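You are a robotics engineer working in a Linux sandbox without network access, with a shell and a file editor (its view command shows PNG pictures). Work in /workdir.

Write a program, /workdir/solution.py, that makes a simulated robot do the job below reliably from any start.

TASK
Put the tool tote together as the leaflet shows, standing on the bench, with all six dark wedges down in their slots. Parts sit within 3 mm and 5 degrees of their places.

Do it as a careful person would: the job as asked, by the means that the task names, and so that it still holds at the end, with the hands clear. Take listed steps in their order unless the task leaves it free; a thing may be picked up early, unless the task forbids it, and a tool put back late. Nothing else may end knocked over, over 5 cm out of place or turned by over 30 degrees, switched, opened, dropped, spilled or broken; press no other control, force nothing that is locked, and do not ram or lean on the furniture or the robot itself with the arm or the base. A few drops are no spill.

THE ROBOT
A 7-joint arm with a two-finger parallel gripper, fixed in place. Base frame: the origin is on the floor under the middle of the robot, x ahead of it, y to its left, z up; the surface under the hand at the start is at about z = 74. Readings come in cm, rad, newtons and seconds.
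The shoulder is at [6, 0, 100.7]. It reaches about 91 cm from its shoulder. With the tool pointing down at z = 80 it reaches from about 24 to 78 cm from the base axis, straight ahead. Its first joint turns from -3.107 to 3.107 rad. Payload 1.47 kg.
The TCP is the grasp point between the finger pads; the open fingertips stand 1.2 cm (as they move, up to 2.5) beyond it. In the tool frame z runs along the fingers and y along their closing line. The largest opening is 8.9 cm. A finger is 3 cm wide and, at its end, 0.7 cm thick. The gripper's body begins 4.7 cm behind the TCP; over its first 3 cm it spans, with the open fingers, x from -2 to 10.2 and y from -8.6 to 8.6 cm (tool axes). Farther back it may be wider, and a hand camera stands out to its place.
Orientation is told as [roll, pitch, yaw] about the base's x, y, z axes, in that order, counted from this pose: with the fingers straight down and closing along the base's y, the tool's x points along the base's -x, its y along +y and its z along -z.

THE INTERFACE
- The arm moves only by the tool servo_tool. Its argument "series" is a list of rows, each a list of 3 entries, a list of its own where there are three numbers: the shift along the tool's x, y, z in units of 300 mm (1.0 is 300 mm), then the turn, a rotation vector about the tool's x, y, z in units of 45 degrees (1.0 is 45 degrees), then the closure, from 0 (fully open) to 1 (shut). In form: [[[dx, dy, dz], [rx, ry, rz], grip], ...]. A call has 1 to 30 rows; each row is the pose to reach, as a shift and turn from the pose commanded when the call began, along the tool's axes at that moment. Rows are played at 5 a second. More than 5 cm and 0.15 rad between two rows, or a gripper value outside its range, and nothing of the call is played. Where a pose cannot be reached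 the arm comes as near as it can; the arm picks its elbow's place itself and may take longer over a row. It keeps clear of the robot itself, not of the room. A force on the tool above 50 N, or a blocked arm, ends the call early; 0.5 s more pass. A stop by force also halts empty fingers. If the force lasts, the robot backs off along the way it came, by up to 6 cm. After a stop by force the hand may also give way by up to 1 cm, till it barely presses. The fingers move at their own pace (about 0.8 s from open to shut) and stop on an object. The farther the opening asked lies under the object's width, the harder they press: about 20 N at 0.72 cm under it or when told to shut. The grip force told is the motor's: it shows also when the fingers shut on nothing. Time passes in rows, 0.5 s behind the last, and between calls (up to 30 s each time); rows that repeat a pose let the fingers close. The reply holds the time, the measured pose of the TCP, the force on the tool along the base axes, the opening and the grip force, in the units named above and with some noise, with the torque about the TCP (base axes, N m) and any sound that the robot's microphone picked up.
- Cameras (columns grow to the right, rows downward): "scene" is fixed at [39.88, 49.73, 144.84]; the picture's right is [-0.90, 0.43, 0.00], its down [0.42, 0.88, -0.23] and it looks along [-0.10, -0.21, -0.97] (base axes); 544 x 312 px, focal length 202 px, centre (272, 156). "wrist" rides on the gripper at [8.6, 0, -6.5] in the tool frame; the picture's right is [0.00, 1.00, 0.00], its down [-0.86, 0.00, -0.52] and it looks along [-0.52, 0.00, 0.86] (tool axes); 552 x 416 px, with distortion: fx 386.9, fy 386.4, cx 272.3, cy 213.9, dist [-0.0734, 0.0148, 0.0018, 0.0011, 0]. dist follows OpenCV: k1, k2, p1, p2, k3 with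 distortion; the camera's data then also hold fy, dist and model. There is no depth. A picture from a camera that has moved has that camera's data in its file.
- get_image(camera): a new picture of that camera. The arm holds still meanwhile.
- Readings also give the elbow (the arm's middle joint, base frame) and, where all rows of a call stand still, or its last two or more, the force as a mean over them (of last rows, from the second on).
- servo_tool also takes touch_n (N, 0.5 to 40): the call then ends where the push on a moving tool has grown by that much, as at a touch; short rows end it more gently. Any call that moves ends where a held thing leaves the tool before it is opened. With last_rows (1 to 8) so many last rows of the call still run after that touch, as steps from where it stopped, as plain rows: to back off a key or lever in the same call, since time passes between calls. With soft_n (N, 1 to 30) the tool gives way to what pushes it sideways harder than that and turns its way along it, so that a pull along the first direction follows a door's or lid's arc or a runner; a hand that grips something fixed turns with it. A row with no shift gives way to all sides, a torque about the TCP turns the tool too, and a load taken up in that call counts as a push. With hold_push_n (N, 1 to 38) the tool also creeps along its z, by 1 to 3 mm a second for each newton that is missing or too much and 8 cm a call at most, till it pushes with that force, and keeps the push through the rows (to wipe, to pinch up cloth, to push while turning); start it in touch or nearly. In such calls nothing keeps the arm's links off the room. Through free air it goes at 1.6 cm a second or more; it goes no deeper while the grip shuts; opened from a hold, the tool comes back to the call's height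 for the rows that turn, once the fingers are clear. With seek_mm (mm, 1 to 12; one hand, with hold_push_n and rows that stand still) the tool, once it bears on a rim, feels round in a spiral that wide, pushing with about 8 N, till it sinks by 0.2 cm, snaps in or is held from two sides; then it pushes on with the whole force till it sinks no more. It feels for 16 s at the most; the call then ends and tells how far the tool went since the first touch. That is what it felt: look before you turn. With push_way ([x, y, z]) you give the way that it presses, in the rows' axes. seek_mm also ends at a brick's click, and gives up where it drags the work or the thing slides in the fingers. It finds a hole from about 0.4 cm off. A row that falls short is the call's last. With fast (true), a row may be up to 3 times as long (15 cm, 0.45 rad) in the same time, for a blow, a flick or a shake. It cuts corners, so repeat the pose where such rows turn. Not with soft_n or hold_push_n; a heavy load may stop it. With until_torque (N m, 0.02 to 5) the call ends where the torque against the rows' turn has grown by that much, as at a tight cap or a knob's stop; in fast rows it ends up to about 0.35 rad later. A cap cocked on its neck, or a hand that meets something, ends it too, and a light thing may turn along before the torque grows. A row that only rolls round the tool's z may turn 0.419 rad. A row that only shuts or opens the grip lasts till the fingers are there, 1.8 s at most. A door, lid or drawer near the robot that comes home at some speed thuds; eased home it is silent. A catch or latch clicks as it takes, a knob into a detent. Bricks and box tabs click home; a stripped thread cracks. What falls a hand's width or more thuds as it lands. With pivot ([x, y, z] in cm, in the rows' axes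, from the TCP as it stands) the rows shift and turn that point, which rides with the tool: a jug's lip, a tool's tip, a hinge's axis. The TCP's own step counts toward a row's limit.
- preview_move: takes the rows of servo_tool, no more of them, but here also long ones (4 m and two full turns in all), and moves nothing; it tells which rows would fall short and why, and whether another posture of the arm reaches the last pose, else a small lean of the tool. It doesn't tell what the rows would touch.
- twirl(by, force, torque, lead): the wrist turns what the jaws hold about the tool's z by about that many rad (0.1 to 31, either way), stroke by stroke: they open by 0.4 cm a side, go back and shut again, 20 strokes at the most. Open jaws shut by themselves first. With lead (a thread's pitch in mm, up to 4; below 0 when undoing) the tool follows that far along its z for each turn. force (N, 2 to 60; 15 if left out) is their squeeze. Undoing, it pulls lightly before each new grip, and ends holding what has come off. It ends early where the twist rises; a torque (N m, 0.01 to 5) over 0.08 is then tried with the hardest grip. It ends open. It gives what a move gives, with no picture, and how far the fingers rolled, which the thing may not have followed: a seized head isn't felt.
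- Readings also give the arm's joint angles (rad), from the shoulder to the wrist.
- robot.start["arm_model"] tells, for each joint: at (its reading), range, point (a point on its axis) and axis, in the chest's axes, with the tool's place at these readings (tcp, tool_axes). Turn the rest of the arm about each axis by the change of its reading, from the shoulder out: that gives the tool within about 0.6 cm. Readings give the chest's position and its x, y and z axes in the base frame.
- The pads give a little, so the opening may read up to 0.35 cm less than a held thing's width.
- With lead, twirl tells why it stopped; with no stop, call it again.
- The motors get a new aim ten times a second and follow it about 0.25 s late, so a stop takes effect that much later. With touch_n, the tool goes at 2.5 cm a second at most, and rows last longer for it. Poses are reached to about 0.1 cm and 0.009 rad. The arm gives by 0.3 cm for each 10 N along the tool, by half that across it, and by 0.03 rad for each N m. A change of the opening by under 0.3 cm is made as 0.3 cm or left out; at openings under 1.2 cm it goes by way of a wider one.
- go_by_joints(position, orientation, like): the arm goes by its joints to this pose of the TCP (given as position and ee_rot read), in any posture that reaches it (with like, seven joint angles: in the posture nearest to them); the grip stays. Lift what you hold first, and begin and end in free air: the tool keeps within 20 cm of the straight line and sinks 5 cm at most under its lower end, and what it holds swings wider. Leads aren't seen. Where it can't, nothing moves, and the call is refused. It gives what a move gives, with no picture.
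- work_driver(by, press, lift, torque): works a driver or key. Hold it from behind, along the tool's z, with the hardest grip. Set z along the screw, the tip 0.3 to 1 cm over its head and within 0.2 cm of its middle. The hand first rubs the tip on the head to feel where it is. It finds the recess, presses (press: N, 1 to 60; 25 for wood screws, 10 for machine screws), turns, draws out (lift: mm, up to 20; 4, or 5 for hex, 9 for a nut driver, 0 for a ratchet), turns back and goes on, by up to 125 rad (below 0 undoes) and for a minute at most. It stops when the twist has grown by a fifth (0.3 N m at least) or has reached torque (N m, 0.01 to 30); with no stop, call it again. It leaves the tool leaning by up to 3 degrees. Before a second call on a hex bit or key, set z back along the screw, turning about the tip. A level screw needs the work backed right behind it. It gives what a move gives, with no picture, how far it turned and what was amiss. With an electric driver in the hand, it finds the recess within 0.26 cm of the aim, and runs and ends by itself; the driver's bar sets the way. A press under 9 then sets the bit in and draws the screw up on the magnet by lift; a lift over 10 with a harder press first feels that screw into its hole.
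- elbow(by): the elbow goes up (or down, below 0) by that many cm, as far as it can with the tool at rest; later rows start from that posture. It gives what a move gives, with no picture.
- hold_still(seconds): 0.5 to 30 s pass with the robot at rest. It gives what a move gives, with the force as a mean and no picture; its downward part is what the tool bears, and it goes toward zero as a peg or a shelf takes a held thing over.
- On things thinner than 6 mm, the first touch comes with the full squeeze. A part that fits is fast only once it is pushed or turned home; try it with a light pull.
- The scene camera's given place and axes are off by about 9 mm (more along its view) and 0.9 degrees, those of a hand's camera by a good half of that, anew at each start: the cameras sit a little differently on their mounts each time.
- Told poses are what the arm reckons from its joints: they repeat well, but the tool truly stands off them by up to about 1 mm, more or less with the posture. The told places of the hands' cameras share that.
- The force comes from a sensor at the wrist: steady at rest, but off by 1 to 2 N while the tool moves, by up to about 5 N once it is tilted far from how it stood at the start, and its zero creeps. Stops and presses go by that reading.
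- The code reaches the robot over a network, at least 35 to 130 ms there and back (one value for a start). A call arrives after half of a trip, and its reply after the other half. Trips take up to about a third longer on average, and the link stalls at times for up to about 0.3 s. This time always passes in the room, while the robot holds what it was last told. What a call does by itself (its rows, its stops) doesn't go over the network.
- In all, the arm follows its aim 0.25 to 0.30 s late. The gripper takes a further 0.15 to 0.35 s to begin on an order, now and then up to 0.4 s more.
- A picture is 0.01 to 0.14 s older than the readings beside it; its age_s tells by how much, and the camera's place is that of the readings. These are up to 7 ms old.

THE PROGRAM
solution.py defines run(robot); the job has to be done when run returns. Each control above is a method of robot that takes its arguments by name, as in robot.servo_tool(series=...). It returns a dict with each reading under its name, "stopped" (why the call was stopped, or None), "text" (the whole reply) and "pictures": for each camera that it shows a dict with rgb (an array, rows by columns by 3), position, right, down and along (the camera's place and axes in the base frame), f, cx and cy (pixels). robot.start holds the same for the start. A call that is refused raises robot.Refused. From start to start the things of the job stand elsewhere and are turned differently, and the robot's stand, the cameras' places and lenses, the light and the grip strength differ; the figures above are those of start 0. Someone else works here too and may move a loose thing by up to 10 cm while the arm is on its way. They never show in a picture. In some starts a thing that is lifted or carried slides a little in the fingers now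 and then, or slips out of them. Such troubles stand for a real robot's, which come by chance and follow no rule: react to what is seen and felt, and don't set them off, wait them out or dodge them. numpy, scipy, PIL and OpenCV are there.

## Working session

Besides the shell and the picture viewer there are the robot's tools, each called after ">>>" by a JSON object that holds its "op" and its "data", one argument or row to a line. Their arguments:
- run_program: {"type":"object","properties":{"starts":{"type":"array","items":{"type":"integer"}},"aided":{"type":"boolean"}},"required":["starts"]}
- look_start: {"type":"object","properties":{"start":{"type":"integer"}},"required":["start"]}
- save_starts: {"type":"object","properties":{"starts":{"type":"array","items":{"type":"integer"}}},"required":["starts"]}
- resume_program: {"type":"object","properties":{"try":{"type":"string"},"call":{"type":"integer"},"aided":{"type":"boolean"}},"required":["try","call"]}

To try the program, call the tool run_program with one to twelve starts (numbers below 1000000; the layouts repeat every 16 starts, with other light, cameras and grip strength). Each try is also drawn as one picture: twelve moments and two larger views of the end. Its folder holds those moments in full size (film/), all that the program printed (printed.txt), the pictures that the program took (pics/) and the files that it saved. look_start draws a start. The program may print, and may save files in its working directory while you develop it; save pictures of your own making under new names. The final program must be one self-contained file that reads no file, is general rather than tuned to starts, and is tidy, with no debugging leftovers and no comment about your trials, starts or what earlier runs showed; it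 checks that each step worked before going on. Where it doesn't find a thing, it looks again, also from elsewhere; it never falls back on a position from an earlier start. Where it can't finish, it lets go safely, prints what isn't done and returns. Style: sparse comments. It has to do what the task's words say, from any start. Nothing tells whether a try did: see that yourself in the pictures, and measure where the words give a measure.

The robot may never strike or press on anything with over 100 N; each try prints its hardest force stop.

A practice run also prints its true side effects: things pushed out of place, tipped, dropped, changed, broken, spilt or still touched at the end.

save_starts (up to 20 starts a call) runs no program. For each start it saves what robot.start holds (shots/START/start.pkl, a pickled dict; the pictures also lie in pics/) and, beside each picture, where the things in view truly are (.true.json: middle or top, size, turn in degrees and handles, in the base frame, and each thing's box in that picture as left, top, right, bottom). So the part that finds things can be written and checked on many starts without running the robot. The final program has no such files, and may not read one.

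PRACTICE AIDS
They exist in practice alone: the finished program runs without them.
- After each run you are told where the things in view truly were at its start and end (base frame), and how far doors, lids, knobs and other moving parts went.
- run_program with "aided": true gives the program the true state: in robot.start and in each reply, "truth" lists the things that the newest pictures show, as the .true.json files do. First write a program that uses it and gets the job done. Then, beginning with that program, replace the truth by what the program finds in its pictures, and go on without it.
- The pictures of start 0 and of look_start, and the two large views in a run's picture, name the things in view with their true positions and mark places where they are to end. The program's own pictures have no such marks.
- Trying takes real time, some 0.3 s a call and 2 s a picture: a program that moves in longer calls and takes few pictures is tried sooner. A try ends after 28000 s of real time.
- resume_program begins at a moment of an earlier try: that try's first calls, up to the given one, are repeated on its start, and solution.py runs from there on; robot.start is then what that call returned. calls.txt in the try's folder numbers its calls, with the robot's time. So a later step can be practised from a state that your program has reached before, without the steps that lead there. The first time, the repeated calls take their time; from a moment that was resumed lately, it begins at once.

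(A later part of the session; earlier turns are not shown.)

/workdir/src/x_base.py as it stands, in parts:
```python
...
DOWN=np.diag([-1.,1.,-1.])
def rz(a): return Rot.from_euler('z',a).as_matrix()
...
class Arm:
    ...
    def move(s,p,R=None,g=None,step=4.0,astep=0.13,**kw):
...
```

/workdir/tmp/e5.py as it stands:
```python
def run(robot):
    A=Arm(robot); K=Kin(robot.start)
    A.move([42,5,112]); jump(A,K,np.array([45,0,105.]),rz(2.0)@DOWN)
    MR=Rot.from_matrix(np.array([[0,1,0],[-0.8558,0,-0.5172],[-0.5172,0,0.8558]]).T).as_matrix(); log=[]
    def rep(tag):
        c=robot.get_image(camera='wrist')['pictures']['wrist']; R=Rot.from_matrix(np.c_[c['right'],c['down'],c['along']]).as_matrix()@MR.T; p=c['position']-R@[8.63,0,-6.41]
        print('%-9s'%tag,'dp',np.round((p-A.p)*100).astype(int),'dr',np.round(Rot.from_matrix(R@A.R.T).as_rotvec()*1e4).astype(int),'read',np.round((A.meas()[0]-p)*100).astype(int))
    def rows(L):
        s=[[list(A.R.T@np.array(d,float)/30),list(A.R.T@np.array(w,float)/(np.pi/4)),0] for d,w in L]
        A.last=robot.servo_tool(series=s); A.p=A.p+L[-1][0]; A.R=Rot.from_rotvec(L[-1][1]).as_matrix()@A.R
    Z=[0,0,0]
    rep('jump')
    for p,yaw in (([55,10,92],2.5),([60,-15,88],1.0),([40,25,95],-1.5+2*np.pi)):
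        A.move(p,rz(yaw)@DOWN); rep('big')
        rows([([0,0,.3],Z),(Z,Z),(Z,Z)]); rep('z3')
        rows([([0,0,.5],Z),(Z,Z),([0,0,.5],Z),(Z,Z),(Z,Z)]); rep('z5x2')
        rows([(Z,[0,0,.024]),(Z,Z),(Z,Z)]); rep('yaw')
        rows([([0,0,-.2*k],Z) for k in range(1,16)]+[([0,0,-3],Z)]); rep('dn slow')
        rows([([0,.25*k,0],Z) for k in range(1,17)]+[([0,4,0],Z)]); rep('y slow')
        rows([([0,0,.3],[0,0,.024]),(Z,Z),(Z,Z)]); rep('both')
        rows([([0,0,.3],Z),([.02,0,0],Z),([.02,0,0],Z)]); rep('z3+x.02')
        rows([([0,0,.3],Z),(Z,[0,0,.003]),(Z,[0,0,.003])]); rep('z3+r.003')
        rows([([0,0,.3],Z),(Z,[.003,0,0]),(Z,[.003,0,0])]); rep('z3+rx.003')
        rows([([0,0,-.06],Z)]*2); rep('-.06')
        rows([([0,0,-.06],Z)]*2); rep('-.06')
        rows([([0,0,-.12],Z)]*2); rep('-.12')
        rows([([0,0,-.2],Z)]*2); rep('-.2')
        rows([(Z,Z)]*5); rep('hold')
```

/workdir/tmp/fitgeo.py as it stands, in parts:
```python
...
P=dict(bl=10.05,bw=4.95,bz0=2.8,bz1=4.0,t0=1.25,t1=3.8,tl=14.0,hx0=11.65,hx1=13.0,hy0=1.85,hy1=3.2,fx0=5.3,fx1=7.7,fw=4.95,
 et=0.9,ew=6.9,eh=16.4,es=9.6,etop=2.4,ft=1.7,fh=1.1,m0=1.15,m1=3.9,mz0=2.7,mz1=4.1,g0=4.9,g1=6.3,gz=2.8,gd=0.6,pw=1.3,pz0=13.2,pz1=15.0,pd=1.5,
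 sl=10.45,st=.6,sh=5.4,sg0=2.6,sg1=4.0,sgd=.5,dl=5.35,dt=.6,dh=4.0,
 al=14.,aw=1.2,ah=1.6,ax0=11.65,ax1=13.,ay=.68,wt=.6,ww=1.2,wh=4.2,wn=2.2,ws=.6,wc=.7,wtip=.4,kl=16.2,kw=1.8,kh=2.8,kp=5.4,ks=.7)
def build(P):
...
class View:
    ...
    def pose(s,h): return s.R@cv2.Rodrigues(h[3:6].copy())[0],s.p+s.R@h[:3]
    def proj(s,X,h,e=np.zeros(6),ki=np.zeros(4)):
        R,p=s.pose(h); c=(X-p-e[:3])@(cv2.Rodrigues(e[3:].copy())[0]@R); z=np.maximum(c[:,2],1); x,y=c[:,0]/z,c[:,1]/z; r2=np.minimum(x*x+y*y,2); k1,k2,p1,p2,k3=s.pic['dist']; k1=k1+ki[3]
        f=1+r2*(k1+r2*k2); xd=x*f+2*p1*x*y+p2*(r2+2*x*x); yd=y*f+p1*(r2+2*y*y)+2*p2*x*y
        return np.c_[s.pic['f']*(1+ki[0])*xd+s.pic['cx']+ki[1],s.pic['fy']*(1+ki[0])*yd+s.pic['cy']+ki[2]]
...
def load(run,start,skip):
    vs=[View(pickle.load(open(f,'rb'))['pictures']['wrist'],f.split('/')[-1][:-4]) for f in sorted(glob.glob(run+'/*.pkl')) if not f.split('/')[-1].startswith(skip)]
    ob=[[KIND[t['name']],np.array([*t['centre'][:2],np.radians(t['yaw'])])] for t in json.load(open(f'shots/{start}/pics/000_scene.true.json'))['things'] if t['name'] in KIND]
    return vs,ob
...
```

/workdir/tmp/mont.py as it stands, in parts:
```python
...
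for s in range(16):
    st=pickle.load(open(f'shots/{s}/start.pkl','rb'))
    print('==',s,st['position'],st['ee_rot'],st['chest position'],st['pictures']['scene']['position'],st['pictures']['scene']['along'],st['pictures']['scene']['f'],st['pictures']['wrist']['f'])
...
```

>>> {"op": "run_program", "data": {
  "starts": [9]
}}

```text
start 9: the program ran to its end; ended at 87 s after 93 calls; force stops 0; side effects: tote end1 is still touched; picture: runs/007_start9/film.png
truly, at the start (base frame, cm): tote bottom middle [53.1, -9.2, 76.0], turned 117.0 degrees; tote end middle [51.0, 15.3, 82.2], turned -89.0 degrees; tote end middle [51.0, -30.4, 82.2], turned 108.0 degrees; grooved side middle [38.1, 23.0, 76.7], turned -4.0 degrees; grooved side middle [54.0, -39.4, 76.7], turned -1.0 degrees; tote divider middle [47.5, 9.4, 76.0], turned 14.0 degrees; tote divider middle [50.8, -43.9, 76.0], turned 16.0 degrees; handle bar middle [38.6, -20.0, 74.8], turned -91.0 degrees; tusk wedge middle [32.8, 15.0, 76.1], turned -46.0 degrees; tusk wedge middle [39.1, 9.6, 76.1], turned 137.0 degrees; tusk wedge middle [28.5, -35.9, 76.1], turned 124.0 degrees; tusk wedge middle [34.1, -18.4, 76.1], turned -144.0 degrees; tusk wedge middle [34.3, 10.5, 76.1], turned 82.0 degrees; tusk wedge middle [35.5, -44.8, 76.1], turned -35.0 degrees
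truly, at the end (base frame, cm): tote bottom middle [53.1, -9.2, 76.0], turned 117.0 degrees; tote end middle [49.5, 15.2, 82.5], turned -86.0 degrees; tote end middle [51.0, -30.4, 82.2], turned 108.0 degrees; grooved side middle [38.1, 23.0, 76.7], turned -4.0 degrees; grooved side middle [54.0, -39.4, 76.7], turned -1.0 degrees; tote divider middle [47.5, 9.4, 76.0], turned 14.0 degrees; tote divider middle [50.8, -43.9, 76.0], turned 16.0 degrees; handle bar middle [38.6, -20.0, 74.8], turned -91.0 degrees; tusk wedge middle [32.8, 15.0, 76.1], turned -46.0 degrees; tusk wedge middle [39.1, 9.6, 76.1], turned 137.0 degrees; tusk wedge middle [28.5, -35.9, 76.1], turned 124.0 degrees; tusk wedge middle [34.1, -18.4, 76.1], turned -144.0 degrees; tusk wedge middle [34.3, 10.5, 76.1], turned 82.0 degrees; tusk wedge middle [35.5, -44.8, 76.1], turned -35.0 degrees; key stand middle [29.2, -7.0, 75.4], turned -90.0 degrees; leaflet middle [77.9, -10.4, 87.3], turned -91.0 degrees
2] dr [-25 -16   0] read [ 4 -2  0]
-.12      dp [ 1 -3  1] dr [-26 -18   1] read [-1 -1  0]
-.2       dp [-2 -5 -2] dr [-27 -17   2] read [1 0 2]
hold      dp [-2 -4 -1] dr [-26 -18   2] read [ 1 -1  2]
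big       dp [ 0 -2  4] dr [-3 36 17] read [ 2 -3  1]
z3        dp [ 4 -2  7] dr [-2 35 20] read [ 1 -2  1]
z5x2      dp [3 0 5] dr [-2 35 20] read [ 2 -3  1]
yaw       dp [4 0 5] dr [-4 36 58] read [ 0 -3  2]
dn slow   dp [6 0 2] dr [-5 37 55] read [ 2 -3  1]
y slow    dp [4 1 5] dr [-5 38 62] read [ 2 -1  1]
both      dp [ 4 -1  7] dr [ 48 -23  50] read [2 0 1]
z3+x.02   dp [ 4 -9  6] dr [ 45 -21  50] read [ 2 -3  4]
z3+r.003  dp [ 7 -4  1] dr [ 45 -20  21] read [ 2 -3  4]
z3+rx.003 dp [5 1 3] dr [ 16 -20  24] read [ 1 -4  5]
-.06      dp [ 3 -2 -1] dr [ 18 -22  16] read [ 2 -1  2]
-.06      dp [ 3 -2  5] dr [ 17 -23  17] read [ 2 -1  3]
-.12      dp [ 7 -1 -3] dr [ 15 -20  19] read [-1 -3  3]
-.2       dp [ 6  1 -2] dr [ 14 -19  19] read [ 2 -4  2]
hold      dp [ 6  1 -1] dr [ 14 -21  19] read [ 3 -4  2]
SHORT clock: 65.2
position: [47.39, 12.3, 91.74]
ee_rot: [0.011, -0.022, -0.585]
ft_force: [2.1, 0.0, 5.5]
wrist_torque: [0.31, -0.16, -0.1]
opening: 8.88
gripper_force: 0.3
joint angles: [1.452, 1.799, -2.121, 2.152, 1.478, 2.131, 3.067]
elbow: [13.9, 28.4, 96.69]
out of reach, approached as far as the arm can: row 13 (row 13: joint 7 at its end (1 is at the shoulder); short by 0.5 cm and 0.035 rad)
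joints allow a turn about the tool's z of: [0.0, -6.283]
chest position: [0.01, -0.0, 100.7]
chest axes: [[1.0, 0.0002, 0.0], [-0.0002, 1.0, 0.0], [0.0, 0.0, 1.0]]
big       dp [ 2  1 -4] dr [26 29  9] read [-2 -1  4]
z3        dp [ 1 -1 -6] dr [81 65  9] read [0 1 3]
z5x2      dp [ -4 -20 -19] dr [ 78 110 -51] read [ 0 -2  6]
yaw       dp [ -5 -23 -26] dr [ 84 117 -64] read [-1  0  5]
dn slow   dp [  5   8 137] dr [ 262 -125  101] read [ 0 -2  6]
y slow    dp [  -6 -373  111] dr [199 -49 143] read [ 4 -7  7]
both      dp [  -9 -381  107] dr [202  33 209] read [ 2 -1  6]
z3+x.02   dp [   0 -377  109] dr [212  20 211] read [ 0 -2  7]
z3+r.003  dp [   2 -371  119] dr [232 -11 185] read [-1 -3  5]
z3+rx.003 dp [   6 -372  126] dr [223 -31 181] read [ 0 -2  3]
-.06      dp [   6 -372  124] dr [232 -45 169] read [1 0 6]
-.06      dp [   0 -372  120] dr [199   4 174] read [ 0 -2  2]
-.12      dp [  -1 -379  119] dr [190   3 182] read [1 0 2]
-.2       dp [  -3 -369  114] dr [168  30 186] read [3 0 5]
hold      dp [  -1 -367  114] dr [163  31 191] read [ 2 -1  4]
```

```bash
cd /workdir; head -18 runs/007_start9/printed.txt
```

```text
jump [ 0.   -0.3   0.    2.11 -0.    1.33  1.14] [-0.038, -0.3, 0.033, 2.108, 0.01, 1.335, 1.133] None 7.8
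jump      dp [-3 -2  0] dr [ 1  9 27] read [3 2 0]
big       dp [ 2 -4 -1] dr [-20  24  53] read [-2  1 -1]
z3        dp [ 4 -3  3] dr [-20  25  51] read [-2  1 -1]
z5x2      dp [ 2 -4 -4] dr [-21  29  51] read [-1  2 -2]
yaw       dp [ 3 -5 -2] dr [-21  23  39] read [-2  2 -1]
dn slow   dp [ 2 -4  0] dr [-21  30  42] read [ 1 -2  0]
y slow    dp [-2 -7  3] dr [-20  27  44] read [ 2  1 -1]
both      dp [ 1 -4  1] dr [  5 -18  27] read [ 1 -2 -2]
z3+x.02   dp [-1 -4  3] dr [  4 -16  29] read [ 0 -2 -2]
z3+r.003  dp [-1 -4  6] dr [  5 -17  -1] read [ 1 -2 -2]
z3+rx.003 dp [ 0 -3 -4] dr [-26 -16  -1] read [ 0 -2  1]
-.06      dp [ 0 -3  4] dr [-25 -17   0] read [ 0 -2  0]
-.06      dp [-3 -4 -2] dr [-25 -16   0] read [ 4 -2  0]
-.12      dp [ 1 -3  1] dr [-26 -18   1] read [-1 -1  0]
-.2       dp [-2 -5 -2] dr [-27 -17   2] read [1 0 2]
hold      dp [-2 -4 -1] dr [-26 -18   2] read [ 1 -1  2]
big       dp [ 0 -2  4] dr [-3 36 17] read [ 2 -3  1]
```

```bash
cd /workdir; python3 - <<'E'
s=open('tmp/e5.py').read()
s=s[:s.index("    rep('jump')")]
s=s.replace("""        print('%-9s'%tag""","""        log.append((tag,A.p.copy(),A.R.copy(),p,R,A.last['joint angles'])); pickle.dump(log,open('log.pkl','wb'))
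        if 0: print('%-9s'%tag""")
s+='''
    A.move([50,25,100],rz(2.0)@DOWN); rep('0')
    for ax in (0,2):
        for k in range(10): rows([(np.eye(3)[ax]*.025,Z)]); rep('p%d'%ax)
    for ax in (0,2):
        for k in range(10): rows([(Z,np.eye(3)[ax]*.002)]); rep('r%d'%ax)
    for k in range(6): rows([([0,0,1],Z),([0,0,1],Z),([0,0,.025],Z)]); rep('up')
    for k in range(6): rows([([0,0,0],[.05,0,0]),([0,0,0],[.05,0,0]),(Z,[.002,0,0])]); rep('rx')
    for k in range(6): rows([([0,0,1],[.05,.05,.05]),([0,0,.2],[.01,.01,.01]),(Z,Z),(Z,Z)]); rep('same')
'''
open('tmp/e6.py','w').write(s)
E
cat src/x_base.py tmp/e6.py > solution.py
```

```text
(no output)
```

>>> {"op": "run_program", "data": {
  "starts": [14]
}}

```text
start 14: the program ran to its end; ended at 73 s after 120 calls; force stops 0; side effects: none; picture: runs/008_start14/film.png
truly, at the start (base frame, cm): tote bottom middle [46.8, 26.7, 76.0], turned 136.0 degrees; tote end middle [38.6, 53.4, 82.2], turned -39.0 degrees; tote end middle [61.6, 11.8, 82.2], turned 126.0 degrees; grooved side middle [30.0, 54.0, 76.7], turned 51.0 degrees; grooved side middle [68.1, 7.3, 76.7], turned 30.0 degrees; tote divider middle [14.8, 42.5, 76.0], turned 100.0 degrees; tote divider middle [51.7, 6.8, 76.0], turned 137.0 degrees; handle bar middle [56.3, 34.6, 74.8], turned 133.0 degrees; tusk wedge middle [44.1, 9.3, 76.1], turned 178.0 degrees; tusk wedge middle [29.3, 39.6, 76.1], turned -73.0 degrees; tusk wedge middle [33.6, 25.7, 76.1], turned -41.0 degrees; tusk wedge middle [17.8, 27.2, 76.1], turned -49.0 degrees; tusk wedge middle [36.3, 19.3, 76.1], turned 169.0 degrees; tusk wedge middle [43.8, 16.8, 76.1], turned 41.0 degrees; key stand middle [32.7, 15.7, 75.4], turned -45.0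 degrees; leaflet middle [69.9, 41.1, 87.3], turned -46.0 degrees
truly, at the end (base frame, cm): tote bottom middle [46.8, 26.7, 76.0], turned 136.0 degrees; tote end middle [38.6, 53.4, 82.2], turned -39.0 degrees; tote end middle [61.6, 11.8, 82.2], turned 126.0 degrees; grooved side middle [30.0, 54.0, 76.7], turned 51.0 degrees; grooved side middle [68.1, 7.3, 76.7], turned 30.0 degrees; tote divider middle [14.8, 42.5, 76.0], turned 100.0 degrees; tote divider middle [51.7, 6.8, 76.0], turned 137.0 degrees; handle bar middle [56.3, 34.6, 74.8], turned 133.0 degrees; tusk wedge middle [44.1, 9.3, 76.1], turned 178.0 degrees; tusk wedge middle [29.3, 39.6, 76.1], turned -73.0 degrees; tusk wedge middle [33.6, 25.7, 76.1], turned -41.0 degrees; tusk wedge middle [17.8, 27.2, 76.1], turned -49.0 degrees; tusk wedge middle [36.3, 19.3, 76.1], turned 169.0 degrees; tusk wedge middle [43.8, 16.8, 76.1], turned 41.0 degrees; leaflet middle [69.9, 41.1, 87.3], turned -46.0 degrees; key stand middle [32.7, 15.7, 75.4], turned -45.0 degrees
jump [-0.   -0.3  -0.    2.11 -0.    1.33  1.14] [0.035, -0.297, -0.03, 2.107, -0.009, 1.337, 1.152] None 6.8
```

```bash
cd /workdir; python3 - <<'E'
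import pickle,numpy as np
from scipy.spatial.transform import Rotation as Rot
L=pickle.load(open('runs/008_start14/log.pkl','rb')); _,c0,C0,p0,R0,_=L[0]
f=lambda v:' '.join('%4d'%round(x) for x in v)
for t,c,C,p,R,q in L: print('%-4s'%t,f((c-c0)*100),'|',f((p-p0)*100),'||',f(Rot.from_matrix(C@C0.T).as_rotvec()*1e4),'|',f(Rot.from_matrix(R@R0.T).as_rotvec()*1e4))
E
```

```text
0       0    0    0 |    0    0    0 ||    0    0    0 |    0    0    0
p0      2    0    0 |    0   -1    1 ||    0    0    0 |    1   -3    1
p0      5    0    0 |    0   -1    0 ||    0    0    0 |    1   -2    1
p0      7    0    0 |   15   -3   -1 ||    0    0    0 |    5   -6   -3
p0     10    0    0 |   13   -2   -2 ||    0    0    0 |    5   -5   -2
p0     12    0    0 |   13   -2   -2 ||    0    0    0 |    5   -5   -2
p0     15    0    0 |   13   -2   -2 ||    0    0    0 |    5   -5   -2
p0     17    0    0 |   13   -2   -2 ||    0    0    0 |    5   -5   -2
p0     20    0    0 |   13   -2   -2 ||    0    0    0 |    5   -5   -2
p0     22    0    0 |   22    6   -1 ||    0    0    0 |    2   -7    3
p0     25    0    0 |   22    5    0 ||    0    0    0 |    2   -8    1
p2     25    0    3 |   22    5    0 ||    0    0    0 |    2   -8    1
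p2     25    0    5 |   32   -3   11 ||    0    0    0 |    2   -6    0
p2     25    0    8 |   31   -1   11 ||    0    0    0 |    1   -6    3
p2     25    0   10 |   31   -1   11 ||    0    0    0 |    2   -6    3
p2     25    0   13 |   31   -1   11 ||    0    0    0 |    1   -6    3
p2     25    0   15 |   31   -1   11 ||    0    0    0 |    1   -6    3
p2     25    0   18 |   31   -1   11 ||    0    0    0 |    2   -6    3
p2     25    0   20 |   28   -3   21 ||    0    0    0 |    3   -8    0
p2     25    0   23 |   28   -3   20 ||    0    0    0 |    2   -6    0
p2     25    0   25 |   28   -3   20 ||    0    0    0 |    2   -6    0
r0     25    0   25 |   28   -3   20 ||   20    0    0 |    2   -6    0
r0     25    0   25 |   28   -3   20 ||   40    0    0 |    2   -6    0
r0     25    0   25 |   28   -3   20 ||   60    0    0 |    2   -7    0
r0     25    0   25 |   28   -3   20 ||   80    0    0 |    2   -7    0
r0     25    0   25 |   20    5   21 ||  100    0    0 |   57  -70    0
r0     25    0   25 |   21    4   21 ||  120    0    0 |   57  -72    0
r0     25    0   25 |   23   -2   20 ||  140    0    0 |  126  -17   -5
r0     25    0   25 |   22   -1   20 ||  160    0    0 |  124  -17    0
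r0     25    0   25 |   22   -1   20 ||  180    0    0 |  124  -17   -1
r0     25    0   25 |   22   -1   20 ||  200    0    0 |  124  -17   -1
r2     25    0   25 |   22   -1   20 ||  200    0   20 |  124  -17   -1
r2     25    0   25 |   24    1   20 ||  200    0   40 |  125  -19   88
r2     25    0   25 |   25    0   20 ||  200    1   60 |  125  -19   84
r2     25    0   25 |   24    1   20 ||  200    1   80 |  126  -19   85
r2     25    0   25 |   25    0   20 ||  200    1  100 |  125  -18   84
r2     25    0   25 |   25    1   20 ||  200    1  120 |  125  -18   84
r2     25    0   25 |   22    1   22 ||  200    1  140 |  124  -17  174
r2     25    0   25 |   22    1   22 ||  200    2  160 |  124  -17  173
r2     25    0   25 |   22    1   22 ||  200    2  180 |  124  -17  173
r2     25    0   25 |   22    1   22 ||  200    2  200 |  124  -17  173
up     25    0   28 |   21    1   26 ||  200    2  200 |  123  -15  174
up     25    0   30 |   21    1   26 ||  200    2  200 |  123  -15  174
up     25    0   33 |   21    1   31 ||  200    2  200 |  125  -17  177
up     25    0   35 |   22    2   34 ||  200    2  200 |  125  -20  177
up     25    0   38 |   20    2   34 ||  200    2  200 |  125  -17  177
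up     25    0   40 |   20    2   32 ||  200    2  200 |  125  -16  179
rx     25    0   40 |   30   -3   34 ||  220    2  200 |  164  -33  217
rx     25    0   40 |   29   -2   38 ||  240    2  200 |  240  -52  216
rx     25    0   40 |   23   -4   36 ||  260    1  200 |  232  -27  214
rx     25    0   40 |   26   -7   34 ||  280    1  200 |  262   12  201
rx     25    0   40 |   29   -4   36 ||  300    1  200 |  295  -27  210
rx     25    0   40 |   27   -5   35 ||  320    1  200 |  282  -31  201
same   25    0   40 |   25   -8   36 ||  320    1  200 |  321  -15  248
same   25    0   40 |   27   -1   31 ||  320    1  200 |  298   12  241
same   25    0   40 |   28    3   33 ||  320    1  200 |  294  -15  199
same   25    0   40 |   26    1   36 ||  320    1  200 |  251  -13  197
same   25    0   40 |   22   -2   33 ||  320    1  200 |  298  -73  203
same   25    0   40 |   22   -5   39 ||  320    1  200 |  307  -29  248
```

```bash
cd /workdir
python3 - <<'E'
import pickle,cv2,numpy as np,sys
sys.path.insert(0,'tmp')
ims=[cv2.resize(pickle.load(open(f'runs/006_start9/s{k}.pkl','rb'))['pictures']['scene']['rgb'][:260,120:420,::-1],None,fx=2.2,fy=2.2,interpolation=cv2.INTER_CUBIC) for k in range(4)]
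cv2.imwrite('tmp/v.png',np.vstack([np.hstack(ims[:2]),np.hstack(ims[2:])]))
def ray(n,x,y):
    c=pickle.load(open(f'runs/005_start9/{n}.pkl','rb'))['pictures']['wrist']; u=551-x/.8; v=415-y/.8
    q=cv2.undistortPoints(np.array([[[u,v]]]),np.array([[c['f'],0,c['cx']],[0,c['fy'],c['cy']],[0,0,1]]),c['dist']).ravel()
    return c['position'],c['right']*q[0]+c['down']*q[1]+c['along']
A=[];b=[]
for n,x,y in(('room_0',335,130),('room_1',298,130),('room_2',262,130),('room_4',287,130)):
    p,d=ray(n,x,y); nn=np.array([d[1],-d[0]]); nn/=np.linalg.norm(nn); A.append(nn); b.append(nn@p[:2])
print('post',np.linalg.lstsq(np.array(A),np.array(b),rcond=None)[:2])
for n,x,y in(('room_0',85,140),('room_0',310,167),('room_0',0,165),('room_0',290,300)):
    p,d=ray(n,x,y); print('bench',(p+d*(74-p[2])/d[2]).round(1))
E
```

```text
post (array([ 18.31434565, -54.53590559]), array([0.21401129]))
bench [ 94.2 -80.3  74. ]
bench [ 22.6 -85.3  74. ]
bench [103.5 -56.6  74. ]
bench [ 20.9 -39.8  74. ]
```

View /workdir/tmp/v.png

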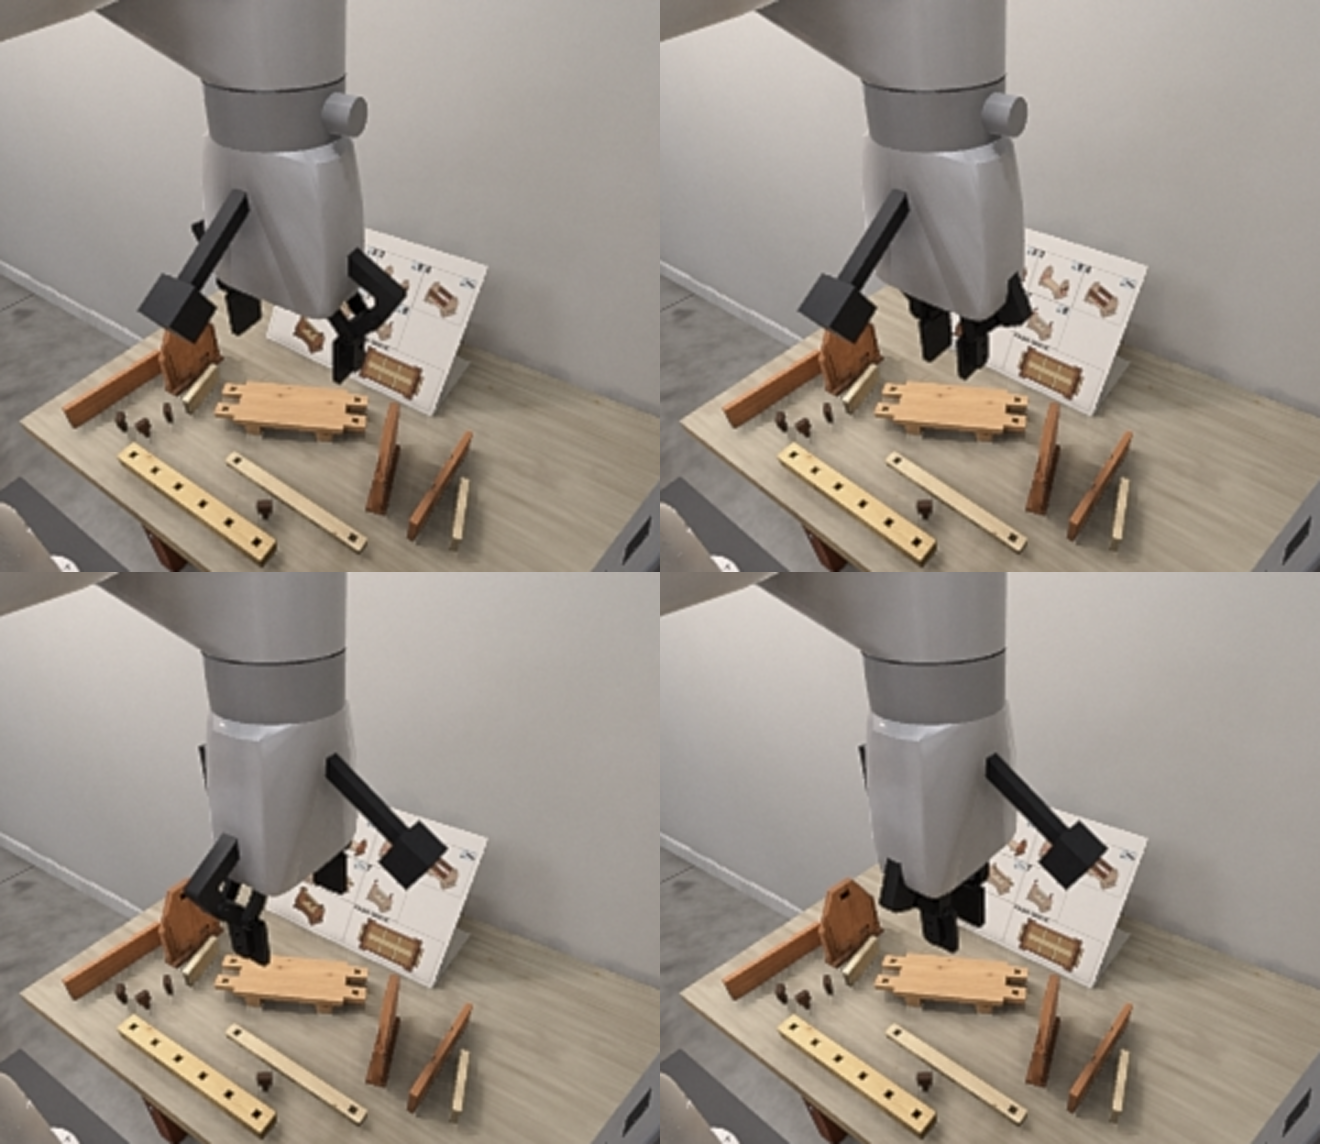

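>>> {"op": "save_starts", "data": {
  "starts": [100,101,102,103,104,105,106,107,108,109,110,111,112,113,114,115,116,117,118,119]
}}

```text
shots/100: start.pkl, pics/000_scene.true.json, pics/000_wrist.true.json
shots/101: start.pkl, pics/000_scene.true.json, pics/000_wrist.true.json
shots/102: start.pkl, pics/000_scene.true.json, pics/000_wrist.true.json
shots/103: start.pkl, pics/000_scene.true.json, pics/000_wrist.true.json
shots/104: start.pkl, pics/000_scene.true.json, pics/000_wrist.true.json
shots/105: start.pkl, pics/000_scene.true.json, pics/000_wrist.true.json
shots/106: start.pkl, pics/000_scene.true.json, pics/000_wrist.true.json
shots/107: start.pkl, pics/000_scene.true.json, pics/000_wrist.true.json
shots/108: start.pkl, pics/000_scene.true.json, pics/000_wrist.true.json
shots/109: start.pkl, pics/000_scene.true.json, pics/000_wrist.true.json
shots/110: start.pkl, pics/000_scene.true.json, pics/000_wrist.true.json
shots/111: start.pkl, pics/000_scene.true.json, pics/000_wrist.true.json
shots/112: start.pkl, pics/000_scene.true.json, pics/000_wrist.true.json
shots/113: start.pkl, pics/000_scene.true.json, pics/000_wrist.true.json
shots/114: start.pkl, pics/000_scene.true.json, pics/000_wrist.true.json
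shots/115: start.pkl, pics/000_scene.true.json, pics/000_wrist.true.json
shots/116: start.pkl, pics/000_scene.true.json, pics/000_wrist.true.json
shots/117: start.pkl, pics/000_scene.true.json, pics/000_wrist.true.json
shots/118: start.pkl, pics/000_scene.true.json, pics/000_wrist.true.json
shots/119: start.pkl, pics/000_scene.true.json, pics/000_wrist.true.json
```

```bash
cd /workdir; cat > tmp/col.py <<'E'
from fitgeo import *
import pickle
P.update(pickle.load(open('tmp/P14.pkl','rb'))); P['gd']=.5; P['pd']=1.35
M=build(P); data={}
def collect(vs,ob,h,ki):
    W=[M[k]@rz(q[2]).T+[q[0],q[1],74] for k,q in ob]
    for v in vs:
        lab=np.zeros(v.rgb.shape[:2],np.uint8); C=v.pose(h)[1]
        c=np.array([o[1][:2] for o in ob]); hull=cv2.convexHull(c.astype(np.float32))[:,0]
        G=np.stack(np.meshgrid(np.arange(0,100,.25),np.arange(-60,90,.25)),-1).reshape(-1,2); from scipy.spatial import Delaunay; G=G[Delaunay(hull).find_simplex(G)>=0]
        X=np.c_[G,np.full(len(G),74)]; X=X[(X-C)@v.R[:,2]>8]; uv=v.proj(X,h,ki=ki).round().astype(int); uv=uv[((uv>=0)&(uv<[552,416])).all(1)]; lab[uv[:,1],uv[:,0]]=20; lab=cv2.morphologyEx(lab,cv2.MORPH_CLOSE,np.ones((9,9)))
        for i in np.argsort([-np.linalg.norm(w.mean((0,1))-C) for w in W]):
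            for pc in W[i]:
                if ((pc-C)@v.R[:,2]).min()>4: cv2.fillConvexPoly(lab,cv2.convexHull(v.proj(pc,h,ki=ki).round().astype(np.int32)),list(M).index(ob[i][0])+1)
        lab[v.mask]=0; im=np.log(cv2.GaussianBlur(v.rgb.astype(np.float32),(0,0),1.2)+4); F=np.dstack([im[...,0]-im[...,1],im[...,1]-im[...,2],im[...,1]])
        b=cv2.erode((lab==20).astype(np.uint8),np.ones((7,7)))>0
        if b.sum()<5000: continue
        ref=np.median(F[b],0); data.setdefault('ref',[]).append(ref[None])
        for j,k in list(enumerate(M))+[(19,'bench')]:
            m=cv2.erode((lab==j+1).astype(np.uint8),np.ones((5,5)))>0; x=F[m]-ref
            if len(x): data.setdefault(k,[]).append(x[np.random.choice(len(x),min(len(x),400))])
for run,s,h in(('runs/005_start9',9,[0.1745,0.095,0.923,-0.0033,-0.0025,0.0037]),('runs/004_start14',14,[0.1094,0.0264,-0.16,0.0014,0.0126,-0.0041])):
    data={}
    vs,ob=load(run,s,('room','g')); collect(vs,ob,np.array(h),np.array([0,-.5,-.5,0]))
    for k,x in data.items():
        x=np.concatenate(x); print(s,'%-8s'%k,*[np.percentile(x[:,i],[2,16,50,84,98]).round(2) for i in range(3)])
ims=[]
for s in (0,1,5,8,12,15,100,101,102,103,104,105):
    rgb=pickle.load(open(f'shots/{s}/start.pkl','rb'))['pictures']['scene']['rgb']; im=np.log(cv2.GaussianBlur(rgb.astype(np.float32),(0,0),.7)+4); F=np.dstack([im[...,0]-im[...,1],im[...,1]-im[...,2],im[...,1]])
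    F-=np.median(F[116:196,212:332].reshape(-1,3),0); ims.append(np.clip(np.dstack([128+F[...,2]*100,80+F[...,1]*700,80+F[...,0]*400]),0,255).astype(np.uint8))
cv2.imwrite('tmp/v.png',np.vstack([np.hstack(ims[i:i+3]) for i in range(0,12,3)]))
E
python3 tmp/col.py
```

```text
9 ref      [0.02 0.03 0.03 0.03 0.04] [0.08 0.09 0.09 0.1  0.1 ] [4.8  4.95 5.03 5.12 5.17]
9 bottom   [0.12 0.13 0.14 0.16 0.23] [0.13 0.14 0.17 0.2  0.28] [-0.79 -0.13  0.11  0.22  0.29]
9 end      [0.27 0.32 0.35 0.39 0.42] [0.19 0.25 0.3  0.36 0.43] [-1.76 -1.1  -0.7  -0.38 -0.14]
9 divider  [0.01 0.03 0.09 0.12 0.14] [0.05 0.07 0.16 0.21 0.23] [-0.78 -0.56 -0.4   0.16  0.35]
9 handle   [0.01 0.02 0.03 0.07 0.13] [0.05 0.06 0.07 0.13 0.23] [-0.89 -0.38  0.25  0.32  0.38]
9 wedge    [0.15 0.19 0.24 0.28 0.31] [0.03 0.05 0.15 0.21 0.25] [-1.77 -1.48 -1.2  -0.85 -0.74]
9 bench    [-0.02 -0.01  0.    0.01  0.05] [-0.02 -0.01  0.    0.02  0.07] [-0.75 -0.24 -0.    0.1   0.19]
9 side     [0.23 0.28 0.34 0.38 0.44] [0.16 0.21 0.3  0.35 0.4 ] [-1.25 -0.96 -0.66 -0.14  0.16]
14 ref      [0.05 0.05 0.06 0.06 0.06] [0.11 0.12 0.12 0.12 0.13] [4.81 4.93 5.   5.07 5.18]
14 bottom   [0.12 0.13 0.15 0.19 0.28] [0.13 0.15 0.17 0.23 0.4 ] [-1.53 -0.5   0.07  0.17  0.28]
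14 end      [0.27 0.33 0.36 0.38 0.42] [0.18 0.25 0.31 0.35 0.4 ] [-1.4  -0.94 -0.69 -0.44 -0.29]
14 side     [0.25 0.29 0.35 0.41 0.46] [0.18 0.23 0.3  0.39 0.43] [-1.27 -1.02 -0.8  -0.21 -0.05]
14 divider  [0.   0.03 0.09 0.12 0.15] [0.04 0.07 0.16 0.21 0.24] [-0.9  -0.59 -0.36  0.16  0.36]
14 handle   [0.01 0.02 0.03 0.06 0.09] [0.05 0.06 0.07 0.11 0.15] [-0.79 -0.2   0.23  0.36  0.45]
14 wedge    [0.13 0.19 0.23 0.29 0.33] [0.03 0.06 0.14 0.22 0.29] [-1.91 -1.48 -1.17 -0.86 -0.69]
14 stand    [0.05 0.07 0.09 0.16 0.22] [0.14 0.17 0.2  0.33 0.47] [-1.43 -0.68 -0.05  0.28  0.38]
14 bench    [-0.02 -0.01  0.    0.01  0.06] [-0.02 -0.01  0.    0.02  0.08] [-0.76 -0.22 -0.    0.09  0.28]
```

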